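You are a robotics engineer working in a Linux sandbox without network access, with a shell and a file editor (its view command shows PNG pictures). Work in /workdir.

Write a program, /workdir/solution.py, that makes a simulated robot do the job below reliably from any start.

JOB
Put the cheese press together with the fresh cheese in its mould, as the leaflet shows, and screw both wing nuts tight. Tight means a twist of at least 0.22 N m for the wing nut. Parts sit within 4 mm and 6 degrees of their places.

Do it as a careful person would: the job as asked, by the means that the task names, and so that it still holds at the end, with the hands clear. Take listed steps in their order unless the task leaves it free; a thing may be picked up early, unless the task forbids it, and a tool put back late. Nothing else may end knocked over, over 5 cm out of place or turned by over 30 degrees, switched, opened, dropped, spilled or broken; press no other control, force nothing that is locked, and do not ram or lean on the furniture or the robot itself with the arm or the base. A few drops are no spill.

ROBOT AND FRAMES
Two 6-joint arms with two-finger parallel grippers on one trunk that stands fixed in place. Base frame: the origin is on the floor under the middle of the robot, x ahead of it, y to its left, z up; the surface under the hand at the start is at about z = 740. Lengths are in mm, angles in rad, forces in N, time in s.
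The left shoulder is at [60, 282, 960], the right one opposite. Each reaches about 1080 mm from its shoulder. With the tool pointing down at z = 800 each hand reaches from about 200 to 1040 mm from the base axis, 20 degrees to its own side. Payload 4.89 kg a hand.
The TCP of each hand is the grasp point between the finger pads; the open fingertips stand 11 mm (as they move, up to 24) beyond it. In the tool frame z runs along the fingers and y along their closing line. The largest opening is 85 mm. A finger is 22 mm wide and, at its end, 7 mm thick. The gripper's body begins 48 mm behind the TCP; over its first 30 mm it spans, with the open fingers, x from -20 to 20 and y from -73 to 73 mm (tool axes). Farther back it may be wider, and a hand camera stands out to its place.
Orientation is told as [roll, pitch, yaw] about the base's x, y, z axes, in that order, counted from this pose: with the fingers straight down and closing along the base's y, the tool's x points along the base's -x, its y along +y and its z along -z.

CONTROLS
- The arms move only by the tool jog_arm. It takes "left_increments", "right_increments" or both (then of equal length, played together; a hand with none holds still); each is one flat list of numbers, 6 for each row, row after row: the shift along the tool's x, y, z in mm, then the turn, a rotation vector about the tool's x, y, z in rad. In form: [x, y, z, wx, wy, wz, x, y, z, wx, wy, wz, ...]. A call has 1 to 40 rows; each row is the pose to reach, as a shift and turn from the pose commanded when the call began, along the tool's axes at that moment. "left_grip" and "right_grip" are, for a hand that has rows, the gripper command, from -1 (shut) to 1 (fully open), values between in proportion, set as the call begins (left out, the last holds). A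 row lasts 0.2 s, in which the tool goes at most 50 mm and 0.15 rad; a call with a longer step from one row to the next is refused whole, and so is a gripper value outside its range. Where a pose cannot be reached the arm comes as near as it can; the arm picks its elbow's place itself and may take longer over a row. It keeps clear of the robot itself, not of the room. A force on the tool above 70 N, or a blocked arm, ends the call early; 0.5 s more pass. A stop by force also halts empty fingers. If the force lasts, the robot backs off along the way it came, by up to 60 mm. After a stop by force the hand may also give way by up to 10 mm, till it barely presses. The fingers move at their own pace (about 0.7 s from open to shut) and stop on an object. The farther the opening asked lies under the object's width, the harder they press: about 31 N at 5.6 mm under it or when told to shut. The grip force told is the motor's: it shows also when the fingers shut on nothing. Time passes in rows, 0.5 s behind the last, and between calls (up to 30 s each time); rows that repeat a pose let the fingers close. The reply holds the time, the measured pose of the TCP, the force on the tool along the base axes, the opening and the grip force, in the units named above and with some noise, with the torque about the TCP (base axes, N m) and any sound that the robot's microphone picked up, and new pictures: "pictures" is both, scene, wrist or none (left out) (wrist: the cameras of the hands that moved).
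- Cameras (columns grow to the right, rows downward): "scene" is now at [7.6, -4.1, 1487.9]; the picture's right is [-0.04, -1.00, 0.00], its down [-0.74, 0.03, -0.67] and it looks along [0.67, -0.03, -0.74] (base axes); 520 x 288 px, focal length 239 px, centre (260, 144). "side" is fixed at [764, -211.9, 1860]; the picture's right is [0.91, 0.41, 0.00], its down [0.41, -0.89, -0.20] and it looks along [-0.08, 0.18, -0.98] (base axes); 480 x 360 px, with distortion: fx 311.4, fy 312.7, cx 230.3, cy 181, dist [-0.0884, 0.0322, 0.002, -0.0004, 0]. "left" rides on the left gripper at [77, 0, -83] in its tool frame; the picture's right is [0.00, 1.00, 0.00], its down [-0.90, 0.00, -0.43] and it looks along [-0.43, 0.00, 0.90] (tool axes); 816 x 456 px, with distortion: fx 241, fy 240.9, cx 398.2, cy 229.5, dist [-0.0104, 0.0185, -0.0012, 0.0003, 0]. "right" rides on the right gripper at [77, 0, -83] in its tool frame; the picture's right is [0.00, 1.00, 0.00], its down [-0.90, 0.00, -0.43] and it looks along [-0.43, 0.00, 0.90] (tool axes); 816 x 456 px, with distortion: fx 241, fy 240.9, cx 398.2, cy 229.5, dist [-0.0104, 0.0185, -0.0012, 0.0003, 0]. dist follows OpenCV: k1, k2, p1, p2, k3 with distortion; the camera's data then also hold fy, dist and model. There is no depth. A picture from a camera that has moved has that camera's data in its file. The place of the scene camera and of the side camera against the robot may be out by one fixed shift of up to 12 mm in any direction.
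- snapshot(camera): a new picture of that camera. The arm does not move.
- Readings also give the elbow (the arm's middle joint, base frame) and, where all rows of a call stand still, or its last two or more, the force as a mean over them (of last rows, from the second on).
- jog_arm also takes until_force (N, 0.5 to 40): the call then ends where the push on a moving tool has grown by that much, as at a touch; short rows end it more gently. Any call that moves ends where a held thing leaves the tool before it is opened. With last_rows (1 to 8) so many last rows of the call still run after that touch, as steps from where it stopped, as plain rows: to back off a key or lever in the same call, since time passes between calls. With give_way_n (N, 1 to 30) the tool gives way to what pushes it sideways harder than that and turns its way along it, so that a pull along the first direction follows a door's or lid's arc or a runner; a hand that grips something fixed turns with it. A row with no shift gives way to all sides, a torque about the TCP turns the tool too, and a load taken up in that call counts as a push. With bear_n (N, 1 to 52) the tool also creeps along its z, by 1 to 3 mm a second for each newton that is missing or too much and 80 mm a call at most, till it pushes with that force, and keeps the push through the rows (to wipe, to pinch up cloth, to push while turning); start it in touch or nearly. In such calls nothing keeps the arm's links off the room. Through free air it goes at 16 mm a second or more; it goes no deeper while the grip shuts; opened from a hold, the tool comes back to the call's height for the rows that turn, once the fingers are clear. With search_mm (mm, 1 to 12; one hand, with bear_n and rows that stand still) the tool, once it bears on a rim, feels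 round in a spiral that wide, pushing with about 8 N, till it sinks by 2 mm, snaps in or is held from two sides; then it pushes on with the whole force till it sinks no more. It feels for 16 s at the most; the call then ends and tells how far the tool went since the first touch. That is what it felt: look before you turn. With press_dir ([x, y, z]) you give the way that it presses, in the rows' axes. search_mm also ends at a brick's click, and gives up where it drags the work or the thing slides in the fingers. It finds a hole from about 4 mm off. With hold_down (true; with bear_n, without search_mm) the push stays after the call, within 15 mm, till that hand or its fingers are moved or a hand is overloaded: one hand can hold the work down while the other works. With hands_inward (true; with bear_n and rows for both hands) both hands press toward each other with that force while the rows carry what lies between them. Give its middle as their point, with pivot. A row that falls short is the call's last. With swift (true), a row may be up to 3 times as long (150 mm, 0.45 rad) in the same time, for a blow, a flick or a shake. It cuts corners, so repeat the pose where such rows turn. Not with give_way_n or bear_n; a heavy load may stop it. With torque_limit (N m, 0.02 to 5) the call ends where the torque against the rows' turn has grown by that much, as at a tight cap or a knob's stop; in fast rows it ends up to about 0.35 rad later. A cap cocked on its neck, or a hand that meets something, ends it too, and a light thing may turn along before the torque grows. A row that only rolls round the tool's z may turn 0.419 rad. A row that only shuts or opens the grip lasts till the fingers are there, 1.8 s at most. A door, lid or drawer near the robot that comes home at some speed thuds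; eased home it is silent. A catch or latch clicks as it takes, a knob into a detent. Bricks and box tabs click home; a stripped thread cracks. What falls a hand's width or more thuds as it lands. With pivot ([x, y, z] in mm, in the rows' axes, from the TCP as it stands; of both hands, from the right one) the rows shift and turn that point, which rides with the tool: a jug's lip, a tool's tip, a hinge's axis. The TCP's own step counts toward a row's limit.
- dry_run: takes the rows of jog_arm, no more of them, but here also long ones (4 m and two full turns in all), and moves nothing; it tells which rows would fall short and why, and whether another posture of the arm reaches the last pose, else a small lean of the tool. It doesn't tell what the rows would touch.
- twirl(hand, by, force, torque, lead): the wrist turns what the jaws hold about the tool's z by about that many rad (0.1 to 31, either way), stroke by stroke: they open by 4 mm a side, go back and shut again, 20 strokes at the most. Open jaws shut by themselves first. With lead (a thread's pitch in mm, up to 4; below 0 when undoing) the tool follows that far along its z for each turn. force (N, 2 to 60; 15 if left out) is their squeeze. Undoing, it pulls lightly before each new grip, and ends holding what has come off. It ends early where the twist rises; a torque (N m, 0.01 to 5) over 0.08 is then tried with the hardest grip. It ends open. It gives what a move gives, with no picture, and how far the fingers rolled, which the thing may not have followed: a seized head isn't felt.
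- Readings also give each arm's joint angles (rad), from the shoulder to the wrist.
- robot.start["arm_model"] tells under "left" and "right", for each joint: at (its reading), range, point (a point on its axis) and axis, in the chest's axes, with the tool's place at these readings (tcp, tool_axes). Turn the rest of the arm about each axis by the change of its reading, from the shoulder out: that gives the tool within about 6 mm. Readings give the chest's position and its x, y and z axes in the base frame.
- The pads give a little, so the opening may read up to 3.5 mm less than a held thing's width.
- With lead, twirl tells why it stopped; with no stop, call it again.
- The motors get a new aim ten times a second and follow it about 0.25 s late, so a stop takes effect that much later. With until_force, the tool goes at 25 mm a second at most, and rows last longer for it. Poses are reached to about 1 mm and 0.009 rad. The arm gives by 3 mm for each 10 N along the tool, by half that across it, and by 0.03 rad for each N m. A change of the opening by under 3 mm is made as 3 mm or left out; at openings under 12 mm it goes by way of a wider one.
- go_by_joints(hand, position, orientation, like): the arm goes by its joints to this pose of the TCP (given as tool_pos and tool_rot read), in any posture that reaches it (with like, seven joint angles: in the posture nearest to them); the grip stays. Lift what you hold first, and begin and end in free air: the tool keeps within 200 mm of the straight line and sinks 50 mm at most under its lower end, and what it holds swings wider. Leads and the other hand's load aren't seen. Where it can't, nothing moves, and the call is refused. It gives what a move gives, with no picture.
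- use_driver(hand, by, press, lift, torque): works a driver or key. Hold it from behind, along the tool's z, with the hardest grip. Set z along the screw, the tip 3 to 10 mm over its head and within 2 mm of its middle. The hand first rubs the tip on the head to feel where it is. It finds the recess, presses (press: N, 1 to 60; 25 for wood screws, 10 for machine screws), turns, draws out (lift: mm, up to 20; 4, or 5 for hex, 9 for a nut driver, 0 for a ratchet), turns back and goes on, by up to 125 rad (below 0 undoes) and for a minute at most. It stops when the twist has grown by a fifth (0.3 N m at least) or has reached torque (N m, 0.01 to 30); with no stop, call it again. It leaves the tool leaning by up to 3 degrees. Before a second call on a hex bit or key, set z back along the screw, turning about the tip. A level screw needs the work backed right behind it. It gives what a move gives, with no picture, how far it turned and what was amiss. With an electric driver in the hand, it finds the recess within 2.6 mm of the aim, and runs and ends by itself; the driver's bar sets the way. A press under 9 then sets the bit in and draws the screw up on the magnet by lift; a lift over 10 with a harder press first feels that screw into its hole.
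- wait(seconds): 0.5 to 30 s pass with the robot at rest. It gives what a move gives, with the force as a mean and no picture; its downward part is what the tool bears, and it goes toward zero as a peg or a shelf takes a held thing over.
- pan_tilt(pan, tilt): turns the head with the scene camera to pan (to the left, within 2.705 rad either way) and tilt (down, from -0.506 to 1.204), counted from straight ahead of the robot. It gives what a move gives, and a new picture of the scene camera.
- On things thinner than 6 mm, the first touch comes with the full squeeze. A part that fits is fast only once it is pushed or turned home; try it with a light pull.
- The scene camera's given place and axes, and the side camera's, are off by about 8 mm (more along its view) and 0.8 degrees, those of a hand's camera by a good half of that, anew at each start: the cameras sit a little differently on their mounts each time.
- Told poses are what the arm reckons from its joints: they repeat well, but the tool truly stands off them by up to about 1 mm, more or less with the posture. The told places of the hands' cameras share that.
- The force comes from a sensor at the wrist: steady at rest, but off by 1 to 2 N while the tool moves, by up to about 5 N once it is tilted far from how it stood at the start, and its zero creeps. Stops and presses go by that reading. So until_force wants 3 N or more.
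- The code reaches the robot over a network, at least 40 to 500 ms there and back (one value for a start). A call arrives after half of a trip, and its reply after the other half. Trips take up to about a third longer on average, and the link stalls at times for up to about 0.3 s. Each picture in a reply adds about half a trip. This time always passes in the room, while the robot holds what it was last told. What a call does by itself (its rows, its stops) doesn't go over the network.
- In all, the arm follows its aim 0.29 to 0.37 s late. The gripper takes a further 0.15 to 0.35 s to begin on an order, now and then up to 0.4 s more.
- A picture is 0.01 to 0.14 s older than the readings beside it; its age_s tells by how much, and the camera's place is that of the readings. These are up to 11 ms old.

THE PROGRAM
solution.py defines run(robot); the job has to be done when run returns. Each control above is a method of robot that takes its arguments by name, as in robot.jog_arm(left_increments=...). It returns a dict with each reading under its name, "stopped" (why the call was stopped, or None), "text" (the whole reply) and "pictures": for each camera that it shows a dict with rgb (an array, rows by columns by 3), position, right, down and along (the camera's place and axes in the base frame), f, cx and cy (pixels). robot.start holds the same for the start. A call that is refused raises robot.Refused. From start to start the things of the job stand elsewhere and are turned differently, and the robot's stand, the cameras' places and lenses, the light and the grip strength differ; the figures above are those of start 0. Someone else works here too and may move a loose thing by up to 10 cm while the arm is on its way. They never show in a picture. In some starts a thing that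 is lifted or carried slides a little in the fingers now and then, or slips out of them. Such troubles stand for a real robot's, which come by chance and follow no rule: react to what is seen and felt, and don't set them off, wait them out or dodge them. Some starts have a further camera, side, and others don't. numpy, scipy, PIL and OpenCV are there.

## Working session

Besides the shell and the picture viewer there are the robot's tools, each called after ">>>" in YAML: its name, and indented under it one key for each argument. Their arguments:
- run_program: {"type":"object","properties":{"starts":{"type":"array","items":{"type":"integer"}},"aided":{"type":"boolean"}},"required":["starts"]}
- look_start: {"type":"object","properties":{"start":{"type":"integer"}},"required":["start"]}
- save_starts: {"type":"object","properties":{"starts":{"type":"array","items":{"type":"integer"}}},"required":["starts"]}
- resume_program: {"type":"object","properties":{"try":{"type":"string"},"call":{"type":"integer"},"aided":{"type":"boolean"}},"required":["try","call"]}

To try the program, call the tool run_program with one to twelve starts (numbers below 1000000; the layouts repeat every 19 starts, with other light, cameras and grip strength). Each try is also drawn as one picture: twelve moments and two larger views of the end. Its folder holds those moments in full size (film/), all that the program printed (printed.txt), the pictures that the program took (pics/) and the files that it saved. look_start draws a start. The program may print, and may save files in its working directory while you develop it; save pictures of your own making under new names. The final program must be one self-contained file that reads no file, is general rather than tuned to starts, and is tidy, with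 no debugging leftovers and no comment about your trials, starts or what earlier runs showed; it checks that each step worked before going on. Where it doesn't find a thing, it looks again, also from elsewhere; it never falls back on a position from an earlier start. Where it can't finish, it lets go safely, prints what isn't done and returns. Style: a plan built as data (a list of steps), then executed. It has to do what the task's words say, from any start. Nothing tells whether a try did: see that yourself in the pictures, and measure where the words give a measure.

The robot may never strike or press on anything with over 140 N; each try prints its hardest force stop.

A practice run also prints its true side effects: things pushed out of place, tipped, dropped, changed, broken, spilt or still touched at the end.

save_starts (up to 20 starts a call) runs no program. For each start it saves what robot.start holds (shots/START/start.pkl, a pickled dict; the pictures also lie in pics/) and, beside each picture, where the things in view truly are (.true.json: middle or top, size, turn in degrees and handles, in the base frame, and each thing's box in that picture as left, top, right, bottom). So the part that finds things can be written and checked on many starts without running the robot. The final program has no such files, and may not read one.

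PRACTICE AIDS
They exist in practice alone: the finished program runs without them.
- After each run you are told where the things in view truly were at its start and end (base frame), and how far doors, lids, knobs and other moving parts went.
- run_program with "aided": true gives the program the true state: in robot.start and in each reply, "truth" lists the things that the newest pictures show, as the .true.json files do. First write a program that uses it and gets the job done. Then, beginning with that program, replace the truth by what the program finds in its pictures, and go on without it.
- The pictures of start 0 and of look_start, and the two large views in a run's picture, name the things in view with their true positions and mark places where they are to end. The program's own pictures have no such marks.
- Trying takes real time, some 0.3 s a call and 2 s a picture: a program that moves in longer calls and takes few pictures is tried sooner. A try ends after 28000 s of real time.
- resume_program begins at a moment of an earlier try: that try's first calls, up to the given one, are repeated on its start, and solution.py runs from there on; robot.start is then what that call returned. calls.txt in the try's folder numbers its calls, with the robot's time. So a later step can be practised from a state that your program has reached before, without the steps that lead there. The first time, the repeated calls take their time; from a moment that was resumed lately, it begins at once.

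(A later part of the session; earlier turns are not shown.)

```bash
cd /workdir && cat src/a_geom.py src/b_arm.py src/c_parts.py
```

```text
"""Puts the cheese press together round the fresh cheese and screws both wing nuts tight.

Lengths are in mm, angles in rad, forces in N; places are in the robot's base frame unless a name says otherwise.
"""
import copy
import itertools
import math
from dataclasses import dataclass, field, replace
from functools import cached_property

import cv2
import numpy as np
from scipy.optimize import least_squares
from scipy.spatial.transform import Rotation

PI = math.pi
rad = math.radians
UP = np.array([0.0, 0.0, 1.0])
TOOL_DOWN = np.diag([-1.0, 1.0, -1.0])
HANDS = ("left", "right")


class Trouble(Exception):
    """A step did not work out; it may be tried again."""


class Hopeless(Trouble):
    """Trying again would not help."""


# ---------------------------------------------------------------- poses

def vec(*values):
    return np.array(values, float)


def unit(v):
    return v / np.maximum(np.linalg.norm(v, axis=-1, keepdims=True), 1e-12)


def wrap(angle, period=2 * PI):
    return (angle + period / 2) % period - period / 2


def heading(angle):
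    return vec(math.cos(angle), math.sin(angle), 0)


def turn(rotvec):
    return Rotation.from_rotvec(rotvec).as_matrix()


def rotvec(matrix):
    return Rotation.from_matrix(matrix).as_rotvec()


@dataclass(frozen=True)
class Pose:
    """A place p and axes R (the columns); `a @ b` chains poses and `a(points)` carries points along."""
    p: np.ndarray
    R: np.ndarray = field(default_factory=lambda: np.eye(3))

    def __matmul__(self, other):
        return Pose(self.p + self.R @ other.p, self.R @ other.R)

    def __call__(self, points):
        return np.asarray(points, float) @ self.R.T + self.p

    @property
    def inv(self):
        return Pose(-self.R.T @ self.p, self.R.T)

    @property
    def yaw(self):
        return math.atan2(self.R[1, 0], self.R[0, 0])

    @property
    def lean(self):
        return math.acos(np.clip(self.R[2, 2], -1, 1))

    def moved(self, shift):
        return Pose(self.p + shift, self.R)


def flat_pose(x, y, z, yaw=0.0):
    return Pose(vec(x, y, z), turn(UP * yaw))


def tool_axes(yaw, tilt):
    """Fingers down and the camera looking toward `yaw`; a tilt over 0 leans the hand that way, camera on top."""
    yaw, tilt = np.broadcast_arrays(yaw, tilt)
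    return Rotation.from_euler("ZY", np.stack([yaw, tilt], -1)).as_matrix() @ TOOL_DOWN


def tool_pose(q):
    """The pose of a stance q = (x, y, z, yaw, tilt)."""
    return Pose(np.array(q[:3], float), tool_axes(q[3], q[4]))


def stance_of(pose):
    """The stance nearest to a pose whose closing line is about level."""
    yaw = math.atan2(-pose.R[0, 1], pose.R[1, 1])
    return vec(*pose.p, yaw, math.atan2(-pose.R[:, 2] @ heading(yaw), -pose.R[2, 2]))


def raised(q, height):
    return q + vec(0, 0, height, 0, 0)


def subdivide(stances, step, angle):
    """The stances of a polyline, filled in so that no step is longer or turns more than this."""
    stances = np.asarray(stances, float)
    out = [stances[:1]]
    for a, b in zip(stances, stances[1:]):
        n = math.ceil(max(np.linalg.norm((b - a)[:3]) / step, np.linalg.norm((b - a)[3:]) / angle) - 1e-9)
        out.append(np.linspace(a, b, max(n, 1) + 1)[1:])
    return np.vstack(out)


@dataclass(frozen=True)
class Block:
    """An obstacle: a box whose upright edges may be rounded, up to a cylinder."""
    pose: Pose
    half: np.ndarray
    rounding: float = 0.0

    def distance(self, points):
        q = np.abs(self.pose.inv(points)) - self.half + (self.rounding, self.rounding, 0)
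        x, y, z = q[..., 0], q[..., 1], q[..., 2]
        side = np.hypot(np.maximum(x, 0), np.maximum(y, 0)) + np.minimum(np.maximum(x, y), 0) - self.rounding
        return np.hypot(np.maximum(side, 0), np.maximum(z, 0)) + np.minimum(np.maximum(side, z), 0)

    def at(self, pose):
        return replace(self, pose=pose @ self.pose)


def box(xs, ys, zs):
    limits = np.array([xs, ys, zs], float)
    return Block(Pose(limits.mean(1)), np.ptp(limits, axis=1) / 2)


def drum(radius, zs, x=0.0, y=0.0):
    return replace(box((x - radius, x + radius), (y - radius, y + radius), zs), rounding=radius)


def gaps(centres, radii, blocks, far=80.0):
    """How far each ball is from the nearest block, up to `far`."""
    points = centres.reshape(-1, 3)
    radii = np.broadcast_to(radii, centres.shape[:-1]).ravel()
    gap = np.full(len(points), far)
    x, y, z = (np.ascontiguousarray(c) for c in points.T)
    for block in blocks:
        (cx, cy, cz), (ex, ey, ez) = block.pose.p, np.abs(block.pose.R) @ block.half + far
        near = np.flatnonzero(np.abs(z - cz) < ez + radii)
        near = near[(np.abs(x[near] - cx) < ex + radii[near]) & (np.abs(y[near] - cy) < ey + radii[near])]
        gap[near] = np.minimum(gap[near], block.distance(points[near]) - radii[near])
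    return gap.reshape(centres.shape[:-1])


# ---------------------------------------------------------------- the arm's build

SHOULDER = vec(60, -420, 960)  # of the right arm; the left one is its mirror image
UPPER_ARM, FOREARM, WRIST_LINK, SIDESTEP, WRIST_TO_TCP = 425.0, 392.0, 100.0, 134.0, 242.0
JOINT_RANGE = np.array([(-2.9, 2.9), (-1.6, 1.9), (0.3, 2.8), (-1.1, 4.7), (0.45, 2.7), (-2.98, 2.98)])
PALM = 48.0
FULL_OPENING = 85.0


def fingertip(opening):
    """How far the fingertips stand beyond the TCP; their linkage swings them out as they close."""
    return 11 + 0.94 * (math.sqrt(57.15 ** 2 - (opening / 2 - 5) ** 2) - 43.1)


def hand_balls(opening):
    """Balls (x, y, z, radius) that fill the gripper, its camera and the last joint, in the tool frame."""
    tip, pad = fingertip(opening), opening / 2
    finger = []
    for back in (3.5, 9, 15, 22, 29, 36):
        r = 3.3 + back / 12
        finger += [(x * (11 - r), pad + r, tip - back, r) for x in (-1, 0, 1)]
    knuckle, joint = vec(pad + 8, tip - 45), vec(pad + 23, tip - 51)
    for x in (-11, 11):
        finger += [(x, *(knuckle + s * (vec(13, -77) - knuckle)), 9) for s in (0, 0.3, 0.6)]
    finger += [(x, *joint, 9) for x in (-5, 5)]
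    finger += [(0, *(joint + s * (vec(58, -84 + (85 - opening) / 4) - joint)), 14) for s in (0.5, 1)]
    finger += [(0, 18, -68, 20), (0, 40, -80, 18), (-40, 8, -101, 24)]
    middle = [(0, 0, -68, 20), (0, 0, -95, 40), (0, 0, -125, 40), (52, 0, -105, 20), (80, 0, -100, 23)]
    middle += [(0, 0, z, 44) for z in (-160, -200, -240, -268)]
    return np.vstack([finger, np.array(finger) * (1, -1, 1, 1), middle])


def arm_posture(side, stances):
    """For each stance: the six joint angles, and balls (centres, radii) that fill the arm up to the wrist."""
    flip = -1.0 if side == "left" else 1.0
    mirror = vec(1, flip, 1)
    R = tool_axes(stances[:, 3] * flip, stances[:, 4])
    x, z = R[:, :, 0], R[:, :, 2]
    wrist = stances[:, :3] * mirror - WRIST_TO_TCP * z - SHOULDER
    q1 = np.arctan2(wrist[:, 1], wrist[:, 0]) - np.arcsin(SIDESTEP / np.hypot(*wrist.T[:2]).clip(SIDESTEP))
    out = np.stack([np.cos(q1), np.sin(q1), 0 * q1], -1)
    across = np.cross(UP, out)
    link = unit(np.cross(z, across))
    fore_end = wrist - WRIST_LINK * link - SIDESTEP * across
    ahead, high = (fore_end * out).sum(1), fore_end[:, 2]
    q4 = np.arccos(((ahead ** 2 + high ** 2 - UPPER_ARM ** 2 - FOREARM ** 2) / (2 * UPPER_ARM * FOREARM)).clip(-1, 1))
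    q2 = np.arctan2(ahead, high) - np.arctan2(FOREARM * np.sin(q4), UPPER_ARM + FOREARM * np.cos(q4))
    q5 = q2 + q4 + np.arctan2(link[:, 2], (link * out).sum(1))
    q6 = np.arccos((z * across).sum(1).clip(-1, 1))
    q7 = np.arctan2((x * np.cross(link, z)).sum(1), -(x * link).sum(1))
    elbow = UPPER_ARM * (out * np.sin(q2)[:, None] + UP * np.cos(q2)[:, None])
    balls = [(wrist - d * link, 44) for d in (50, 95, 128)]
    balls += [(fore_end + d * across, 46) for d in (-22, 20, 60, 100)]
    balls += [(elbow + s * (fore_end - elbow) + 7 * across, 44) for s in np.linspace(0.1, 0.9, 9)]
    balls += [(elbow + d * across, 64) for d in (0, 70, 145)]
    balls += [(s * elbow + 138 * across, 58) for s in (0.25, 0.45, 0.65, 0.85)]
    centres = (np.stack([c for c, _ in balls], 1) + SHOULDER) * mirror
    return np.stack([q1, q2, q4, q5, q6, q7], -1), centres, np.array([r for _, r in balls], float)


def within_reach(joints):
    return ((joints > JOINT_RANGE[:, 0]) & (joints < JOINT_RANGE[:, 1])).all(-1)


def wound(side, q):
    """The same stance, with its yaw counted so that the last joint gets there within its range."""
    joints = arm_posture(side, q[None])[0][0]
    near = (joints[0] - joints[5]) * (-1 if side == "left" else 1)
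    return vec(*q[:3], near + wrap(q[3] - near), q[4])


# ---------------------------------------------------------------- the parts, each with its origin under its middle

class Solid:
    """A convex prism or cone stump: the outline `low` at the bottom and `high` at the top, anticlockwise."""

    def __init__(self, low, high, smooth=False):
        self.corners = np.vstack([low, high])
        next_low, next_high = np.roll(low, -1, 0), np.roll(high, -1, 0)
        sides = unit(np.cross(next_low - low, high - low))
        top = np.tile(unit(np.cross(high[1] - high[0], high[2] - high[1])), (len(low), 1))
        self.normals = np.vstack([sides, top[:1], -top[:1]])
        self.offsets = (self.normals * np.vstack([low, high[:1], low[:1]])).sum(1)
        self.starts, self.ends = np.vstack([low, high, low]), np.vstack([next_low, next_high, high])
        self.face_a, self.face_b = np.vstack([sides] * 3), np.vstack([-top, top, np.roll(sides, 1, 0)])
        self.sharp = np.repeat([True, True, not smooth], len(low))

    def hides(self, points, eye):
        """Which of the points lie behind or inside this solid, seen from the eye."""
        depth = self.offsets - points @ self.normals.T - 0.3
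        rate = (eye - points) @ self.normals.T
        cross = depth / np.where(np.abs(rate) < 1e-9, 1e-9, rate)
        return np.where(rate < 0, cross, 0).max(1, initial=0) < np.where(rate < 0, 1, cross).min(1, initial=1)


def circle(radius, z, x=0.0):
    angles = np.linspace(0, 2 * PI, int(np.clip(12 + radius, 16, 44)), endpoint=False)
    return np.stack([x + radius * np.cos(angles), radius * np.sin(angles), z + 0 * angles], -1)


def rectangle(half_x, half_y, z):
    return np.array([(half_x, -half_y, z), (half_x, half_y, z), (-half_x, half_y, z), (-half_x, -half_y, z)], float)


def rounded_square(half, corner, z):
    return np.array([(half - corner) * math.sqrt(2) * heading(PI / 4 + k * PI / 2) + corner * heading((k + s) * PI / 2) + UP * z
                     for k in range(4) for s in (0, 1 / 3, 2 / 3, 1)])


def cylinder(radius, z0, z1, x=0.0, top_radius=None):
    low = circle(radius, z0)
    high = low * ((top_radius or radius) / radius) * (1, 1, 0) + UP * z1
    return Solid(low + (x, 0, 0), high + (x, 0, 0), smooth=True)


def slab(half_x, half_y, z0, z1):
    return Solid(rectangle(half_x, half_y, z0), rectangle(half_x, half_y, z1))


def wing(side):
    outline = np.array([(0, 8, 1), (0, 8, 14), (0, 12, 24), (0, 19.5, 24), (0, 21.5, 22), (0, 21.5, 8.3)])
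    return Solid(*((outline + (x, 0, 0)) * (side, side, 1) for x in (2, -2)))


@dataclass(eq=False)
class Kind:
    name: str
    half: tuple          # half length, half width
    height: float
    colour: tuple        # its red and blue hue (see View.hues), their spreads, its least and most light
    symmetry: float = 0  # the turn about its axis after which it looks the same; 0 for round things
    solids: list = None
    marks: list = ()     # closed outlines on its upper faces, such as holes
    blocks: list = None  # the room it takes up
    bore: float = 0      # the radius of an opening that one can look into

    def __post_init__(self):
        (a, b), h = self.half, self.height
        self.solids = self.solids or [slab(a, b, 0, h) if self.symmetry else cylinder(a, 0, h)]
        self.blocks = self.blocks or [box((-a, a), (-b, b), (0, h)) if self.symmetry else drum(a, (0, h))]
        self.middle = UP * h / 2
        self.radius = math.hypot(a, b) if self.symmetry else a
        self.extent = max(np.linalg.norm(solid.corners - self.middle, axis=1).max() for solid in self.solids)

    def hides(self, points, eye):
        hidden = np.any([solid.hides(points, eye) for solid in self.solids], 0)
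        if self.bore and eye[2] > self.height:
            at_top = points + (eye - points) * (self.height - points[:, 2:]) / np.maximum(eye[2] - points[:, 2:], 1)
            hidden &= np.maximum(np.hypot(*points.T[:2]), np.hypot(*at_top.T[:2]) + 1) > self.bore
        return hidden

    def resting(self, pitch, under=0.0):
        """Its pose when it rests pitched by so much, its middle over the origin."""
        R = turn((0, pitch, 0))
        low = min(((solid.corners - self.middle) @ R[2]).min() for solid in self.solids) if pitch else -self.height / 2
        return Pose(UP * (under - low) - R @ self.middle, R)

    def balls(self):
        """Balls (x, y, z, radius) round the part, for carrying it clear of other things."""
        (a, b), h = self.half, self.height
        r = min(a, b, h / 2, 12)
        spread = [np.linspace(-(s - r), s - r, math.ceil(2 * (s - r) / r) + 1) for s in (a, b, h / 2)]
        points = np.array(list(itertools.product(*spread)))
        if not self.symmetry:
            points[:, :2] *= np.minimum(1, (a - r + 1e-6) / (np.hypot(*points.T[:2]) + 1e-6))[:, None]
        return np.c_[points + self.middle, np.full(len(points), r * 1.2)]


RODS, ROD_TOP = (-85.0, 85.0), 237.0
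THREAD_TOP, PITCH = 222.0, 1.25  # over the thread the rods end in a plain tip

WOOD = (0.32, -0.49, 0.13, 0.2, 4.2, 5.3)
WHITE = (0.0, 0.0, 0.08, 0.08, 4.2, 6.0)
STEEL = (-0.01, 0.04, 0.09, 0.1, 4.0, 6.0)

BASE = Kind("press base", (110, 75), 28, WOOD, PI, blocks=[box((-110, 110), (-75, 75), (0, 39))])
SHAFTS = Kind("rods", (89, 4), ROD_TOP, STEEL, PI, solids=[cylinder(5.5, 28, 214, x) for x in RODS],
              blocks=[drum(4, (0, ROD_TOP), x) for x in RODS])
ROD_ENDS = replace(SHAFTS, name="rod ends", solids=[cylinder(4, 208, ROD_TOP - 0.5, x) for x in RODS])
TRAY = Kind("whey tray", (55.5, 55.5), 20, STEEL, PI / 2,  # its walls mirror what is round them, so only its rim counts
            solids=[Solid(*(rounded_square(54.8, 9, z) for z in (18.2, 18.8)), smooth=True)])
STRAINER = Kind("strainer", (38.5, 38.5), 18, (0.22, -1.05, 0.16, 0.4, 4.0, 5.5),
                solids=[cylinder(38.4, 0, 17.3)], marks=[circle(34.6, 17.3)])
MOULD = Kind("mould", (34, 34), 64, (0.0, 0.0, 0.1, 0.12, 3.0, 6.0),
             solids=[cylinder(34, 0, 63.3)], marks=[circle(30.8, 63.3)], bore=30.8)
CHEESE = Kind("cheese", (28.5, 28.5), 42, (0.025, -0.09, 0.07, 0.09, 4.5, 6.0), solids=[cylinder(28, 0, 41)])
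FOLLOWER = Kind("follower", (30, 30), 34, (-0.53, -0.36, 0.22, 0.24, 3.7, 5.2),
                solids=[cylinder(29.8, 0, 9.5), cylinder(8.8, 9.5, 33)], blocks=[drum(30, (0, 10)), drum(9, (0, 34))])
PUSHER = Kind("pusher block", (20, 20), 46, (0.31, -0.16, 0.17, 0.17, 3.0, 4.4),
              solids=[cylinder(19.8, 0, 45.7)], marks=[circle(9.6, 45.7)])
BAR = Kind("bar", (105, 18), 18, WOOD, PI, solids=[slab(104.8, 17.8, 0, 17)], marks=[circle(4.7, 17.5, x) for x in RODS])
SPACER = Kind("spacer", (13, 13), 14, WHITE, solids=[cylinder(13.1, 0, 13.5)], marks=[circle(4.5, 13.5)])
SPRING = Kind("spring", (9.5, 9.5), 38, (0.01, 0.0, 0.13, 0.17, 3.6, 6.0), solids=[cylinder(9.2, 0, 36.5)], marks=[circle(6.7, 36.5)])
COLLAR = Kind("collar", (13, 13), 8, (0.22, -0.8, 0.15, 0.28, 3.8, 5.2),
              solids=[cylinder(12, 0, 7, top_radius=13.1)], marks=[circle(4.5, 7)])
NUT = Kind("wing nut", (9.5, 21.5), 24, (0.95, -0.02, 0.42, 0.22, 3.0, 4.8), PI,
           solids=[cylinder(9.3, 0, 14.5), wing(1), wing(-1)])
BOARD = Kind("board", (42.5, 42.5), 10, (0.24, -0.38, 0.13, 0.2, 4.4, 5.5), PI / 2)


@dataclass(eq=False)
class Thing:
    kind: Kind
    pose: Pose
    fitted: bool = False  # put in its place in the press

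    @property
    def centre(self):
        return self.pose(self.kind.middle)

    def blocks(self):
        return [block.at(self.pose) for block in self.kind.blocks]

    def overlaps(self, other):
        balls = self.kind.balls()
        return gaps(self.pose(balls[:, :3]), 0.3 * balls[:, 3], other.blocks()).min() < 0

    def may_hide(self, other, eye):
        a, b = self.centre - eye, other.centre - eye
        spans = sum(math.atan2(t.kind.extent, np.linalg.norm(v)) for t, v in ((self, a), (other, b)))
        return unit(a) @ unit(b) > math.cos(1.3 * spans)


# ---------------------------------------------------------------- the work place, counted from the middle of the mat

TABLE_Z = 740.0
MAT_HALF, TABLE_HALF = vec(196.5, 490.5), vec(228.5, 522.5)
MAT_COLOUR, FRAME_COLOUR = vec(62, 73, 97), vec(163, 122, 71)
MAT = Kind("mat", MAT_HALF, 0, (-0.17, 0.27, 0.13, 0.13, 3.7, 4.8), PI, solids=[slab(*MAT_HALF, -0.1, 0)])
SHEET = Pose(vec(0, 0, 0), turn((0, rad(30.5), 0))) @ Pose(vec(1, 0, 154.5))
LEAFLET = Kind("leaflet", (80, 213.5), 266, (0.02, -0.03, 0.1, 0.1, 4.4, 6.0), 2 * PI,
               solids=[Solid(*(SHEET(rectangle(1, 213.5, z)) for z in (-154.5, 154.5)))],
               blocks=[Block(SHEET, vec(1, 213.5, 154.5))] + [box((0.6 * z, 200), (-214, 214), (0, z)) for z in (15, 65, 125, 220)])
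TOP = box((-229, 229), (-523, 523), (-60, 0))
ROOM = [box((238, 500), (-800, 1200), (-740, 1500)),      # back wall
        box((-1500, 500), (-800, -535), (-740, 1500)),    # side wall with the door
        drum(28, (208, 264), -330, -520),                 # door knob
        box((-600, 229), (535, 1200), (-60, 0)),          # the next table
        box((-450, 229), (590, 1200), (0, 110)),          # what lies on it
        box((-20, 229), (680, 1200), (0, 280))]           # its leaflet
UNSEEN = box((-229, 229), (-523, 523), (0, 275))          # nothing on the table stands higher


@dataclass
class World:
    """What is known of the table and the things on it."""
    table: Pose = None
    things: list = field(default_factory=list)
    surveyed: bool = False

    def blocks(self, without=(), table=True):
        blocks = [block.at(self.table) for block in ROOM + table * ([TOP] if self.surveyed else [TOP, UNSEEN])]
        return blocks + [block for thing in self.besides(*without) for block in thing.blocks()]

    def every(self, *kinds):
        return [thing for thing in self.things if thing.kind in kinds]

    def besides(self, *things):
        return [thing for thing in self.things if thing not in things]

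    def the(self, kind):
        return self.every(kind)[0]

    def under(self, pose, kind):
        """What a part with this pose stands on or in, and the fingers may therefore come near to."""
        base = self.the(BASE)
        if base.blocks()[0].distance(vec(*pose(kind.middle)[:2], base.centre[2])) < 0:
            return [thing for thing in self.things if thing.fitted and thing.kind not in (SHAFTS, ROD_ENDS)]
        return self.every(BOARD) if kind is CHEESE else []

    def place(self, thing, pose):
        """Gives the thing a new pose; the base takes along all that has been fitted to it."""
        if thing.kind is BASE:
            change = flat_pose(*pose.p, pose.yaw) @ flat_pose(*thing.pose.p, thing.pose.yaw).inv
            for part in self.things:
                part.pose = change @ part.pose if part.fitted else part.pose
        else:
            thing.pose = pose
```

```bash
cd /workdir && cat src/d_view.py src/d_w_fit.py
```

```text
# ---------------------------------------------------------------- pictures and cameras

def told_pose(picture):
    """The camera's pose as the robot tells it: x to the picture's right, y down, z ahead."""
    u, _, v = np.linalg.svd(np.array([picture["right"], picture["down"], picture["along"]], float).T)
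    return Pose(vec(*picture["position"]), u @ v)


def plan_grid(half, cell):
    """Points of the xy plane round the origin: rows along x, columns along y."""
    xs, ys = (np.arange(-int(h / cell), int(h / cell) + 1) * cell for h in half)
    return np.stack(np.meshgrid(xs, ys, 0.0, indexing="ij"), -1)[:, :, 0]


class View:
    """A picture with the lens and the pose it was taken from."""

    def __init__(self, picture, camera=None, opening=None):
        self.rgb = np.ascontiguousarray(picture["rgb"], np.uint8)
        self.focal = vec(picture["f"], picture.get("fy", picture["f"]))
        self.centre = vec(picture["cx"], picture["cy"])
        self.dist = vec(*picture.get("dist", [0] * 5))
        self.told = told_pose(picture)
        self.camera, self.opening = camera, opening
        self.load = None  # the thing in the fingers

    @property
    def pose(self):
        return self.told @ self.camera.correction if self.camera else self.told

    @property
    def tool(self):
        return self.told @ self.camera.mount.inv

    def in_tool_frame(self):
        """The same picture as if the tool stood at the origin."""
        view = copy.copy(self)
        view.told = self.camera.mount
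        return view

    def project(self, points):
        """Pixels of points in the base frame; points that the lens can't see land far outside."""
        local = self.pose.inv(points)
        x, y = (local[..., i] / np.maximum(local[..., 2], 1) for i in (0, 1))
        k1, k2, p1, p2, k3 = self.dist
        r2 = np.minimum(x * x + y * y, 5)
        scale = 1 + r2 * (k1 + r2 * (k2 + r2 * k3))
        x, y = x * scale + 2 * p1 * x * y + p2 * (r2 + 2 * x * x), y * scale + 2 * p2 * x * y + p1 * (r2 + 2 * y * y)
        return np.where(local[..., 2:] > 1, np.stack([x, y], -1) * self.focal + self.centre, -1e4).clip(-1e4, 1e4)

    def sight_lines(self, pixels):
        """Unit rays through these pixels, in the camera's own frame."""
        matrix = np.vstack([np.c_[np.diag(self.focal), self.centre], UP])
        flat = cv2.undistortPointsIter(np.reshape(pixels, (-1, 1, 2)).astype(float), matrix, self.dist, None, None, (3, 30, 1e-6))
        return unit(np.c_[flat[:, 0], np.ones(len(flat))])

    def balanced(self):
        return cv2.GaussianBlur((self.rgb * self.camera.gains).astype(np.float32), (0, 0), 0.6)

    @cached_property
    def hues(self):
        """For each pixel the logarithms of red to green, of blue to green, and of green."""
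        r, g, b = cv2.split(np.log(self.balanced() + 4))
        return cv2.merge([r - g, b - g, g])

    @cached_property
    def slopes(self):
        """The products of the colour gradient's parts: xx, xy, yy."""
        x, y = (cv2.Scharr(self.balanced(), cv2.CV_32F, *d, scale=1 / 32) for d in ((1, 0), (0, 1)))
        return cv2.merge([(x * x).mean(2), (x * y).mean(2), (y * y).mean(2)])

    @cached_property
    def unhidden(self):
        return self.open_area()

    def fill(self, mask, points, value):
        """Paints the outline round these points into the mask."""
        points = points[self.pose.inv(points)[:, 2] > 10]
        if len(points) > 2:
            hull = cv2.convexHull(self.project(points).astype(np.float32))
            cv2.fillConvexPoly(mask, np.round(hull * 8).astype(np.int32), value, shift=3)

    def open_area(self, border=2):
        """A mask of the pixels that the hand itself does not cover."""
        mask = np.ones(self.rgb.shape[:2], np.uint8)
        if self.camera:
            for corners in hand_outlines(self.opening):
                self.fill(mask, self.tool(corners), 0)
        return cv2.erode(mask, np.ones((2 * border + 1,) * 2, np.uint8), borderValue=0)

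    def plan_view(self, image, frame, half, cell):
        """The image as seen from above on the xy plane of `frame`: rows along x, columns along y."""
        return cv2.remap(image, self.project(frame(plan_grid(half, cell))).astype(np.float32), None, cv2.INTER_LINEAR)


def hand_outlines(opening):
    """The corners of convex pieces that cover the gripper as its camera sees it, in the tool frame."""
    tip, pad = fingertip(opening), opening / 2
    pieces = [(11, [(pad, tip), (pad + 7, tip), (pad + 13, tip - 38), (pad, tip - 38)]),
              (14, [(pad, tip - 38), (pad + 13, tip - 38), (pad + 32, tip - 47), (pad + 32, tip - 57), (pad, tip - 51)]),
              (20, [(pad + 1, tip - 40), (pad + 14, tip - 41), (30, -75), (5, -75)]),
              (14, [(pad + 32, tip - 49), (72, -85), (45, -85), (pad + 16, tip - 52)])]
    fingers = [np.array([(x, y * side, z) for x in (-half, half) for y, z in outline])
               for half, outline in pieces for side in (-1, 1)]
    return fingers + [np.vstack([rectangle(20, 30, -PALM), circle(37, -72)])]


class HandCamera:
    """A hand's camera. It never sits exactly where the robot tells, so its true place is worked out from its pictures."""

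    def __init__(self, picture, tool):
        self.mount = tool.inv @ told_pose(picture)
        self.correction = Pose(vec(0, 0, 0))
        self.gains = np.ones(3)

    def view(self, picture, opening):
        return View(picture, self, opening)

    def balance(self, views, table):
        """Sets the colour gains that give the mat and its frame their known colours."""
        above = np.array([view.plan_view(view.rgb, table, TABLE_HALF, 5.0) for view in views], float)
        inner = np.zeros(above.shape[1:3], bool)
        inner[7:-7, 7:-7] = True
        red, blue = above[..., 0], above[..., 2]
        mat, frame = above[inner & (blue > 1.2 * red) & (blue > 35)], above[~inner & (red > 1.7 * blue)]
        self.gains = (MAT_COLOUR + FRAME_COLOUR) / (np.median(mat, 0) + np.median(frame, 0))

    def calibrate(self, views):
        """Shifts and turns the camera on its mount till the sight lines to the same spots in different views meet."""
        sift = cv2.SIFT_create(nfeatures=1500, contrastThreshold=0.012, enable_precise_upscale=True)
        spots = []
        for view in views:
            keys, looks = sift.detectAndCompute(cv2.cvtColor(view.rgb, cv2.COLOR_RGB2GRAY), view.open_area(22))
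            spots.append((view.sight_lines([key.pt for key in keys]), looks))
        pairs = []
        for i, j in itertools.combinations(range(len(views)), 2):
            for best, second in cv2.BFMatcher().knnMatch(spots[i][1], spots[j][1], k=2):
                if best.distance < 0.72 * second.distance:
                    pairs.append((i, j, *spots[i][0][best.queryIdx], *spots[j][0][best.trainIdx]))
        pairs = np.reshape(pairs, (-1, 8))
        places, axes = np.array([v.told.p for v in views]), np.array([v.told.R for v in views])

        def misses(x, pairs):
            i, j = pairs[:, :2].astype(int).T
            eyes, turned = places + axes @ x[:3], axes @ turn(x[3:] / 1000)
            a, b = np.einsum("nij,nj->ni", turned[i], pairs[:, 2:5]), np.einsum("nij,nj->ni", turned[j], pairs[:, 5:])
            between, normal = eyes[j] - eyes[i], np.cross(a, b)
            size = np.linalg.norm(normal, axis=1) + 1e-9
            ranges = np.array([(np.cross(between, ray) * normal).sum(1) / size ** 2 for ray in (b, a)])
            return (normal * between).sum(1) / size / np.hypot(*ranges) * views[0].focal[0], ranges.min(0)

        x = np.zeros(6)
        for limit, scale in ((14, 3), (4, 0.8), (1.5, 0.3)):
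            miss, distance = misses(x, pairs)
            good = pairs[(np.abs(miss) < limit) & (distance > 70) & (distance < 1500)]
            if len(good) < 100:
                return False
            x = least_squares(lambda x: np.r_[misses(x, good)[0], x / 50], x, loss="cauchy", f_scale=scale).x
        self.correction = Pose(x[:3], turn(x[3:] / 1000))
        return True


def find_table(views):
    """Roughly where the middle of the blue mat lies, from its border with the wooden frame; None if not in view."""
    cell, half = 5.0, (480, 850)
    x, y, _ = np.moveaxis(plan_grid(TABLE_HALF, cell), -1, 0)
    outside = np.maximum(np.abs(x) - MAT_HALF[0], np.abs(y) - MAT_HALF[1])
    mat, frame = (-20 < outside) & (outside < 0), (0 < outside) & (outside < 20)
    border = (mat / mat.sum() - frame / frame.sum()).astype(np.float32)
    blueness = [np.log((v.rgb[..., 2] + 8.0) / (v.rgb[..., 0] + 8.0)).clip(-0.8, 0.6).astype(np.float32) for v in views]
    best = (0.2, None)
    for yaw in np.radians(np.arange(-15, 15.5)):
        guess = flat_pose(650, -50, TABLE_Z, yaw)
        above = sum(view.plan_view(image, guess, half, cell) for view, image in zip(views, blueness))
        _, score, _, (j, i) = cv2.minMaxLoc(cv2.matchTemplate(above, border, cv2.TM_CCORR))
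        if score > best[0]:
            best = (score, guess @ Pose(vec(i * cell - half[0] - x[0, 0], j * cell - half[1] - y[0, 0], 0)))
    return best[1]


# ---------------------------------------------------------------- fitting a part's shape to pictures

def sample(image, pixels):
    """The image's values at these pixels; 0 outside it."""
    flat = np.asarray(pixels, np.float32).reshape(-1, 2)
    padded = np.resize(flat, (len(flat) // 1000 + 1, 1000, 2))
    values = cv2.remap(image, padded, None, cv2.INTER_LINEAR).reshape(-1, *image.shape[2:])
    return values[:len(flat)].reshape(*pixels.shape[:-1], *image.shape[2:])


def likeness(kind, hues):
    """From 0 to 1: how well these hues (see View.hues) suit the kind's colour."""
    red, blue, red_spread, blue_spread, darkest, brightest = kind.colour
    light = np.minimum(hues[..., 2] - darkest, brightest - hues[..., 2])
    off = ((hues[..., 0] - red) / red_spread) ** 2 + ((hues[..., 1] - blue) / blue_spread) ** 2
    return (1 / (1 + off * off) * (light / 0.25 + 1).clip(0, 1)).astype(np.float32)


class Outline:
    """Points along the edges of a thing that a view should show, with the way across each edge in the picture."""

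    def __init__(self, thing, view, others=(), spacing=2.5):
        kind, pose = thing.kind, thing.pose
        self.view, eye = view, pose.inv(view.pose.p)
        edges = [(m, np.roll(m, -1, 0), np.zeros(len(m))) for m in kind.marks if eye[2] > m[0, 2]]
        for solid in kind.solids:
            a, b = (((eye - solid.starts) * face).sum(1) > 0 for face in (solid.face_a, solid.face_b))
            shown = (a != b) | (a & solid.sharp)
            outward = np.sign(np.cross(solid.starts - eye, solid.ends - eye) @ (eye - solid.corners.mean(0)))
            edges.append((solid.starts[shown], solid.ends[shown], (outward * (a != b))[shown]))
        starts, ends, outward = (np.concatenate(column) for column in zip(*edges))
        lengths = np.linalg.norm(np.cross(unit(starts - eye), unit(ends - eye)), axis=1) * view.focal[0] + 1e-6
        along = np.interp(np.arange(spacing / 2, lengths.sum(), spacing), np.r_[0, lengths.cumsum()], np.arange(len(lengths) + 1))
        edge = along.astype(int)
        points = starts[edge] + (ends - starts)[edge] * (along - edge)[:, None]
        shown = ~np.any([solid.hides(points, eye) for solid in kind.solids], 0)
        self.expected = int(shown.sum())
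        pixels = view.project(pose(points))
        shown &= sample(view.unhidden, pixels) > 0
        for other in (*others, view.load):
            if other and other.may_hide(thing, view.pose.p):
                shown[shown] = ~other.kind.hides(other.pose.inv(pose(points[shown])), other.pose.inv(view.pose.p))
        edge, self.points, self.pixels = edge[shown], pose(points[shown]), pixels[shown]
        way = unit(view.project(self.points + unit(ends - starts)[edge] @ pose.R.T) - self.pixels)
        self.rim = outward[edge] != 0
        self.across = way[:, ::-1] * (1, -1) * np.where(outward[edge] < 0, 1, -1)[:, None]

    def shifts(self, frame):
        """How far the pixels move for each mm along and each rad about the frame's axes: (points, 2, 6)."""
        steps = [axis for axis in frame.R.T] + [np.cross(axis, self.points - frame.p) for axis in frame.R.T]
        return np.stack([(self.view.project(self.points + 0.01 * step) - self.pixels) * 100 for step in steps], -1)

    def contrast(self, pixels):
        """The colour gradient across the edges, and along them, at pixels of shape (..., points, 2)."""
        xx, xy, yy = np.moveaxis(sample(self.view.slopes, pixels), -1, 0)
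        x, y = self.across.T
        across = (x * x * xx + 2 * x * y * xy + y * y * yy).clip(0)
        return np.sqrt(across), np.sqrt((xx + yy - across).clip(0))

    def evidence(self, kind, pixels):
        """For each point how much it looks like an edge, and how well the colours inside and outside of it suit."""
        across, along = self.contrast(pixels)
        inside, outside = (likeness(kind, sample(self.view.hues, pixels + self.across * d)) for d in (-2.0, 2.5))
        return (across - along) / (across + along + 3), np.where(self.rim, inside, 0), np.where(self.rim, outside, 0)


def nudged(pose, frame, step):
    """The pose after a shift along and a turn about the frame's axes."""
    return frame @ Pose(step[:3], turn(step[3:])) @ frame.inv @ pose


def outlines(thing, views, others, spacing=2.5):
    found = (Outline(thing, view, others, spacing) for view in views)
    return [outline for outline in found if len(outline.points) >= max(8, 0.2 * outline.expected)]


def search(thing, views, reach, axes=np.eye(3), others=()):
    """The thing at the best of a grid of poses, out to `reach` (3 shifts along and 3 turns about the axes)."""
    frame = Pose(thing.centre, axes)
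    lines = outlines(thing, views, others, max(3.0, min(thing.kind.half) / 5))
    if not lines:
        return thing
    shifts = [line.shifts(frame) for line in lines]
    pixels_moved = np.sqrt((np.concatenate(shifts) ** 2).sum(1).mean(0)) * reach
    cell = max(1.3, (np.prod(2 * pixels_moved[pixels_moved > 1]) / 1500) ** (1 / max(1, (pixels_moved > 1).sum())))
    grid = np.array(list(itertools.product(*(np.linspace(-r, r, 2 * int(n) + 1) if n >= 1 else [0.0]
                                             for r, n in zip(reach, pixels_moved / cell + 0.5)))))
    score = 0
    for line, shift in zip(lines, shifts):
        edge, inside, outside = line.evidence(thing.kind, line.pixels + np.einsum("pij,gj->gpi", shift, grid))
        score += (edge + 0.5 * (inside - outside)).sum(1)
    return replace(thing, pose=nudged(thing.pose, frame, grid[np.argmax(score)]))


def refine(thing, views, doubt, axes=np.eye(3), others=(), prior=None):
    """The thing with its edges drawn onto those of the pictures; `doubt` is how far off its prior pose may be."""
    free, prior = np.flatnonzero(doubt), prior or thing.pose
    for width in (3.0, 2.0, 1.5, 1.5):
        frame = Pose(thing.centre, axes)
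        rows, misses, weights = [], [], []
        for line in outlines(thing, views, others):
            offsets = np.arange(-width - 0.5, width + 0.51, 0.5)
            strength = line.contrast(line.pixels + offsets[:, None, None] * line.across)[0]
            peaks = (strength[1:-1] >= strength[:-2]) & (strength[1:-1] > strength[2:])
            best = (peaks * strength[1:-1] / (1 + (offsets[1:-1, None] / width) ** 2)).argmax(0) + 1
            a, b, c = (np.take_along_axis(strength, best[None] + k, 0)[0] for k in (-1, 0, 1))
            misses.append(offsets[best] + (0.25 * (c - a) / np.maximum(2 * b - a - c, 1e-6)).clip(-0.25, 0.25))
            weights.append(peaks.any(0) * b * b / (b * b + 25) / (1 + len(b) / 60))
            rows.append(np.einsum("pi,pij->pj", line.across, line.shifts(frame))[:, free])
        if not rows:
            break
        rows, misses, weights = (np.concatenate(x) for x in (rows, misses, weights))
        back = np.r_[prior(thing.kind.middle) - frame.p, rotvec(prior.R @ thing.pose.R.T)].reshape(2, 3) @ axes
        pull, step = np.diag(np.asarray(doubt, float)[free] ** -2), np.zeros(6)
        for _ in range(5):
            w = weights / (1 + ((misses - rows @ step[free]) / (0.35 * width)) ** 2)
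            step[free] = np.linalg.solve((rows.T * w) @ rows + pull, (rows.T * w) @ misses + pull @ back.ravel()[free])
        thing = replace(thing, pose=nudged(thing.pose, frame, step))
    return thing


def match(thing, views, others=()):
    """From 0 to about 1: how well the pictures bear the thing out. None if they can't show it."""
    lines = outlines(thing, views, others)
    if not lines:
        return None
    edge, inside, outside = (np.concatenate(x) for x in zip(*(line.evidence(thing.kind, line.pixels) for line in lines)))
    rim = np.concatenate([line.rim for line in lines])
    if rim.sum() < 5:
        return None
    in_shade = thing.kind is CHEESE and thing.fitted
    return max(0.0, edge[rim].mean()) * math.sqrt(0.5 if in_shade else max(0.0, (inside - outside / 2)[rim].mean())) / 0.7
```

```bash
cd /workdir && cat src/d_x_find.py src/e_hand.py
```

```text
# ---------------------------------------------------------------- finding things on the table

SURE = 0.42  # the least match that counts as seen


def rests(kind, tipped):
    """The ways a thing may rest (pitch, height of what is under it); with `tipped`, also those after a fall."""
    ways = [(0, 0)]
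    if kind is CHEESE:
        ways += [(0, BOARD.height), (rad(18), 0)]
    if kind is NUT or tipped and kind in (MOULD, CHEESE, PUSHER, SPACER, SPRING, COLLAR):
        ways += [(PI / 2, 0)]
    return ways


def best_views(thing, views, others, count=4):
    """The views that show the most of the thing."""
    if len(views) <= count:
        return views
    shown = [len(Outline(thing, view, others, 4.0).points) for view in views]
    return [views[i] for i in np.argsort(shown)[::-1][:count]]


def settle(thing, views, others=(), reach=7.0, perched=False):
    """A thing at rest, fitted to the views from a pose that is about right; and how well it then matches.

    One that may be `perched` on something is free to be higher and to lean."""
    kind, lying = thing.kind, thing.pose.lean > 0.15
    views = best_views(thing, views, others)
    spin = min(0.2, 1.2 * reach / kind.radius) if kind.symmetry or lying else 0
    doubt, axes = vec(reach, reach, 0, 0, 0, spin), np.eye(3)
    thing = search(thing, views, doubt + (0, 0, 4 * perched, 0, 0, 0), others=others)
    if len(views) > 1:
        doubt[2:5] = (2 + 2 * perched, 0.1, 0.1) if kind is CHEESE or perched else (1, 0, 0)
    if kind is NUT and lying:
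        axes = turn(UP * math.atan2(*thing.pose.R[1::-1, 2]))
        doubt[3] = 0.25
    thing = refine(thing, views, doubt, axes, others)
    return thing, match(thing, views, others) or 0.0


def fit_held(thing, views, axes):
    """A thing in the fingers, fitted to the views from the pose in which it was taken; it may have slid since."""
    spin = 0.02 if thing.kind.symmetry else 0
    steady = refine(thing, views, vec(1.5, 0.8, 0.6, 0.02, 0.03, spin), axes)
    slid = search(thing, views, vec(6, 0, 8, 0, 0.25, 0), axes)
    slid = refine(slid, views, vec(3, 0.8, 5, 0.02, 0.15, spin), axes, prior=thing.pose)
    return slid if (match(slid, views) or 0) > 1.15 * (match(steady, views) or 0) + 0.03 else steady


def colour_map(kind, views, world, frame, half, cell):
    """From -1 to 1 for each cell of a level plane: whether it has the kind's colour, where nothing known explains it."""
    total = weight = 0
    for view in views:
        ground = MAT_HALF - 2 if kind in (BASE, BAR, BOARD) else TABLE_HALF + 5
        usable = np.zeros_like(view.unhidden)
        for y in np.arange(-0.9, 1, 0.2):
            view.fill(usable, world.table(rectangle(ground[0], ground[1] / 10, 0) + (0, y * ground[1], 0)), 1)
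        for thing in world.things:
            for solid in thing.kind.solids:
                view.fill(usable, thing.pose(solid.corners), 0)
        usable = cv2.erode(usable & view.unhidden, np.ones((3, 3), np.uint8)).astype(np.float32)
        seen = view.plan_view(cv2.merge([usable * (2 * likeness(kind, view.hues) - 1), usable]), frame, half, cell)
        xs, ys = ((np.arange(n) - n // 2) * cell - eye for n, eye in zip(seen.shape[:2], frame.inv(view.pose.p)))
        nearness = (500.0 ** 2 / (xs[:, None] ** 2 + ys ** 2 + frame.inv(view.pose.p)[2] ** 2)) ** 2
        total, weight = total + seen[..., 0] * nearness, weight + seen[..., 1] * nearness
    return (total / (weight + 0.15)).astype(np.float32)


def footprint(kind, pose, cell):
    """A filter that answers to the kind's outline, seen from above, amid other colours."""
    size = int((kind.radius + kind.height / 2 + 14) / cell)
    inside = np.zeros((2 * size + 1,) * 2, np.uint8)
    for solid in kind.solids:
        cv2.fillConvexPoly(inside, cv2.convexHull(np.round(pose(solid.corners)[:, 1::-1] / cell + size).astype(np.int32)), 1)
    away = cv2.distanceTransform(1 - inside, cv2.DIST_L2, 3) * cell
    around = (away > 3) & (away < 13)
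    return (inside / inside.sum() - 0.6 * around / around.sum()).astype(np.float32)


def detect(kind, views, world, count=1, tipped=False, near=None):
    """Up to `count` things of the kind that the views show and the world doesn't hold yet; `near` narrows the search."""
    cell = 4.0 if kind.radius > 50 else 2.0
    frame, half = world.table, TABLE_HALF + 20
    if near is not None:
        frame, half = Pose(vec(*near[:2], frame.p[2]), frame.R), vec(150, 150) + kind.radius
    stacked = world.every(CHEESE if kind is BOARD else BOARD)
    spots = frame(plan_grid(half, cell) + UP * 15)
    taken = gaps(spots, 0.8 * min(kind.half), world.blocks(stacked, table=False), 1) < 0
    guesses = []
    for pitch, under in rests(kind, tipped):
        rest = kind.resting(pitch, under)
        colours = colour_map(kind, views, world, frame.moved(rest(kind.middle)), half, cell)
        period = 2 * PI if pitch else kind.symmetry
        for yaw in np.arange(0, period or 1e-3, min(0.52, 9 / kind.radius) if kind is not CHEESE else 0.79):
            pose = flat_pose(0, 0, 0, yaw) @ rest
            score = cv2.filter2D(colours, -1, footprint(kind, pose, cell), borderType=cv2.BORDER_CONSTANT)
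            score[taken] = -1
            for _ in range(count + (2 if period else 7)):
                _, top, _, (j, i) = cv2.minMaxLoc(score)
                cv2.circle(score, (j, i), int(max(20, min(kind.half)) / cell), -1, -1)
                guesses.append((top, frame @ pose.moved(vec(i - score.shape[0] // 2, j - score.shape[1] // 2, 0) * cell)))
    guesses = sorted((guess for guess in guesses if guess[0] > 0.1), key=lambda guess: -guess[0])
    tried = []
    for _, pose in guesses:
        guess = Thing(kind, pose)
        rivals = sum(np.linalg.norm(guess.centre - thing.centre) < 25 for thing, _ in tried)
        if rivals < (12 if kind is CHEESE else 7) and len(tried) < 16 + 10 * count:
            tried.append(settle(guess, views, world.things, max(7.0, kind.height / 3.5)))
    found = []
    for thing, quality in sorted(tried, key=lambda pair: -pair[1]):
        if quality > SURE and not any(thing.overlaps(other) for other in found + world.things if other not in stacked):
            found.append(thing)
    return found[:count]


def fit_table(views, table):
    mat = search(Thing(MAT, table), views, vec(24, 24, 0, 0, 0, 0.03))
    return refine(mat, views, vec(20, 20, 3, 0, 0, 0.03)).pose


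def find_leaflet(views, table):
    """The leaflet leans toward the back wall, somewhere over the table's right half."""
    guesses = (Thing(LEAFLET, table @ flat_pose(x, y, 0)) for x in range(-70, 91, 40) for y in (-315, -275))
    fits = [settle(search(guess, best_views(guess, views, ()), vec(22, 22, 0, 0, 0, 0.05)), views) for guess in guesses]
    return max(fits, key=lambda pair: pair[1])


# ---------------------------------------------------------------- moving a hand

BEYOND_REACH = -1000.0  # counts as the clearance of a stance that the arm can't take


class Dropped(Trouble):
    """The held thing has left the fingers."""


class Hand:
    """One arm: moves it by stances (x, y, z, yaw, tilt), clear of all that is known, and looks through its camera."""

    MARGIN = 18.0

    def __init__(self, robot, side, world):
        self.robot, self.side, self.world = robot, side, world
        self.outward = 1 if side == "left" else -1
        self.other = None
        self.reading = robot.start
        self.aim = self.measured
        self.q = wound(side, stance_of(self.aim))
        self.opening = FULL_OPENING
        self.camera = HandCamera(robot.start["pictures"][side], self.aim)
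        self.home = None     # where it waits while the other hand works
        self.thing = None    # what it holds,
        self.grip = None     # by which grip,
        self.gripped = None  # that thing's pose in the tool frame as it was taken,
        self.hold = None     # and as it was last seen
        self.glimpses = []   # the views of it since the last long move

    # readings

    def read(self, name):
        return self.reading[f"{self.side}_{name}"]

    @property
    def measured(self):
        return Pose(vec(*self.read("tool_pos")), Rotation.from_euler("xyz", self.read("tool_rot")).as_matrix() @ TOOL_DOWN)

    @property
    def width(self):
        return self.read("gripper_width")

    def look(self):
        """A new view; it also tells how the held thing now sits in the fingers."""
        view = self.camera.view(self.robot.snapshot(camera=self.side)["pictures"][self.side], self.width)
        if self.thing:
            self.glimpses = self.glimpses[-2:] + [view.in_tool_frame()]
            level = view.tool.R.T @ turn(UP * self.q[3])
            self.hold = fit_held(Thing(self.thing.kind, self.gripped), self.glimpses, level).pose
            view.load = Thing(self.thing.kind, view.tool @ self.hold)
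        return view

    # keeping clear

    def clearance(self, stances, opening=None, without=(), load=None, table=True):
        """The least gap of arm, hand and load (a thing and its hold) at each stance."""
        stances = np.atleast_2d(stances)
        joints, arm, arm_radii = arm_posture(self.side, stances)
        balls = hand_balls(self.opening if opening is None else opening)
        if load:
            carried = load[0].kind.balls()
            balls = np.vstack([balls, np.c_[load[1](carried[:, :3]), carried[:, 3]]])
        hand = np.einsum("nij,kj->nki", tool_axes(stances[:, 3], stances[:, 4]), balls[:, :3]) + stances[:, None, :3]
        blocks = self.world.blocks(without, table) + self.other.outline()
        gap = gaps(np.concatenate([arm, hand], 1), np.r_[arm_radii, balls[:, 3]], blocks, far=2 * self.MARGIN).min(1)
        return np.where(within_reach(joints), gap, BEYOND_REACH)

    def outline(self):
        """This arm at rest, as an obstacle to the other one."""
        q = self.q if self.home is None else self.home
        _, centres, radii = arm_posture(self.side, q[None])
        balls = [*zip(centres[0, ::2], radii[::2] + 25), (tool_pose(q)(UP * -40), 85), (tool_pose(q)(UP * -130), 105)]
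        return [drum(r, (c[2] - r, c[2] + r), *c[:2]) for c, r in balls]

    def find_way(self, goal, lowest):
        """A path that keeps as low as what lies under it allows, and between its ends no lower than `lowest`."""
        load = self.thing and (self.thing, self.hold)
        ends = self.clearance([self.q, goal], load=load)
        if ends[1] == BEYOND_REACH:
            raise Trouble("that place is out of reach")

        def clear(path, wanted=self.MARGIN / 2):
            steps = subdivide(path, 8, 0.05)
            away = np.linalg.norm((steps[:, None] - [self.q, goal]) * (1, 1, 1, 60, 200), axis=2)
            needed = np.minimum(np.minimum(ends, 6) - 1.5 + (away - 25).clip(0) / 12, wanted).min(1)
            return (self.clearance(steps, load=load) >= needed).all()

        if np.linalg.norm((goal - self.q)[:2]) < 25 and clear([self.q, goal]):
            return [goal]
        chance = np.random.default_rng(0)
        for attempt in range(40):
            between = []
            for share in np.linspace(0, 1, min(2, (attempt + 7) // 8) + 2)[1:-1]:
                q = self.q + (goal - self.q) * (share + chance.uniform(-0.5, 0.5, 5)).clip(0, 1)
                between.append(vec(*(q[:2] + chance.normal(0, 30 + 3 * attempt, 2)), 0, q[3], q[4] * chance.random()))
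            route = subdivide(np.array([self.q, *between, goal]) * (1, 1, 0, 1, 1), 18, 0.1)
            heights = lowest + np.arange(0, max(1160 - lowest, 60), 20.0)
            grid = route[:, None] + heights[:, None] * (0, 0, 1, 0, 0)
            free = self.clearance(grid.reshape(-1, 5), load=load).reshape(len(route), -1)
            free = free >= np.minimum(self.MARGIN, free.max(1, keepdims=True) - 1)
            floor = heights[free.argmax(1)]
            floor[[0, -1]] = np.maximum(floor[[0, -1]], (self.q[2], goal[2]))
            apart = np.abs(np.arange(len(route))[:, None] - np.arange(len(route)))
            for profile in ((floor - 30 * (apart - 1).clip(0)).max(1), np.full(len(route), floor.max())):
                path = [self.q, *(route + profile[:, None] * (0, 0, 1, 0, 0)), goal]
                if clear(path, self.MARGIN / (2 if attempt < 8 else 4)):
                    return path[1:]
        raise Trouble("no clear way there")

    # moving

    def jog(self, poses, opening=None, **options):
        """One call of the arm through these poses; keeps count of what it has been told."""
        rows = [self.aim.inv @ pose for pose in poses]
        options[f"{self.side}_increments"] = [float(v) for row in rows for v in (*row.p, *rotvec(row.R))]
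        if opening is not None:
            self.opening = float(np.clip(opening, 0, FULL_OPENING))
            options[f"{self.side}_grip"] = 2 * self.opening / FULL_OPENING - 1
        self.reading = self.robot.jog_arm(**options)
        stopped, start, now = self.reading["stopped"], self.aim, self.measured
        if stopped and "row's line" in stopped and "torque_limit" not in options:
            way = unit(poses[-1].p - start.p)
            self.aim = Pose(start.p + way * ((now.p - start.p) @ way), poses[-1].R)
        elif stopped or {"bear_n", "give_way_n"} & set(options):
            self.aim = now
        else:
            self.aim = poses[-1]
        self.q = wound(self.side, stance_of(self.aim))
        if stopped and "left the tool" in stopped:
            raise Dropped("it has slipped out of the fingers")
        return stopped

    def move(self, *stances, step=36.0, angle=0.135, rest=0, **options):
        """Goes through the stances in straight lines. Returns why it stopped short, if it did."""
        rows = subdivide([self.q, *stances], step, angle)[1:]
        rows = np.vstack([rows] + [rows[-1:]] * rest)
        while len(rows):
            turned = np.linalg.norm(rows[:40, 3:] - self.q[3:], axis=1)
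            count = int(np.argmax(np.r_[turned > 3.0, True]))
            stopped = self.jog([tool_pose(q) for q in rows[:count]], **options)
            if stopped:
                return stopped
            rows = rows[count:]
        return None

    def go(self, *stances, **options):
        """A move through free air, which has to arrive. What it falls short by is allowed for in the next one."""
        stopped = self.move(*stances, **options)
        miss = self.aim.inv @ self.measured
        if stopped or np.linalg.norm(miss.p) > 6 or np.linalg.norm(rotvec(miss.R)) > 0.06:
            self.aim = self.measured
            self.q = wound(self.side, stance_of(self.aim))
            raise Trouble(f"the {self.side} arm did not get there ({stopped})")
        self.aim = self.aim @ Pose(miss.p / 2, turn(rotvec(miss.R) / 2))

    def roll(self, by, pace=0.39, sink=0.0, **options):
        """Turns the tool about its own axis, clockwise from above, by so much a row. Returns why it stopped short."""
        shares = np.linspace(0, 1, math.ceil(abs(by) / pace) + 1)[1:]
        return self.jog([self.aim @ Pose(UP * sink * s, turn(UP * by * s)) for s in (*shares, 1, 1)], **options)

    def travel(self, goal, lowest=TABLE_Z + 90):
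        path, self.glimpses = self.find_way(wound(self.side, goal), lowest), []
        self.go(*thinned([self.q, *path]), rest=1, step=26.0 if self.thing else 36.0)

    def park(self):
        if self.home is None:
            places = np.array([(x, y * self.outward, 1130, 0, 0) for x in (360, 420) for y in range(430, 229, -50)], float)
            self.home = places[self.clearance(places, FULL_OPENING).clip(max=30).argmax()]
        if np.abs((self.q - self.home) * (1, 1, 1, 50, 50)).max() > 4:
            self.travel(self.home)

    def set_opening(self, opening):
        self.jog([self.aim], opening)

    def close(self, grip):
        """Returns whether the fingers have met what they should."""
        self.set_opening(max(0, grip.width - grip.squeeze))
        return grip.width - grip.give < self.width < grip.width + 3

    def release(self, grip, rise):
        self.set_opening(grip.width + grip.slack)
        self.go(raised(self.q, 10), raised(self.q, rise), step=15, rest=1)

    def near(self, q):
        """The stance with its yaw counted from the present one."""
        return vec(*q[:3], self.q[3] + wrap(q[3] - self.q[3]), q[4])


def thinned(path):
    """The corners of a path, without its start and the points that lie on a straight stretch."""
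    path = np.array(path)
    path = path[np.r_[True, np.abs(np.diff(path, axis=0)).max(1) > 1e-6]]
    ways = unit(np.diff(path, axis=0) * (1, 1, 1, 200, 200))
    return [*path[1:-1][(ways[:-1] * ways[1:]).sum(1) < 0.9999], path[-1]]
```

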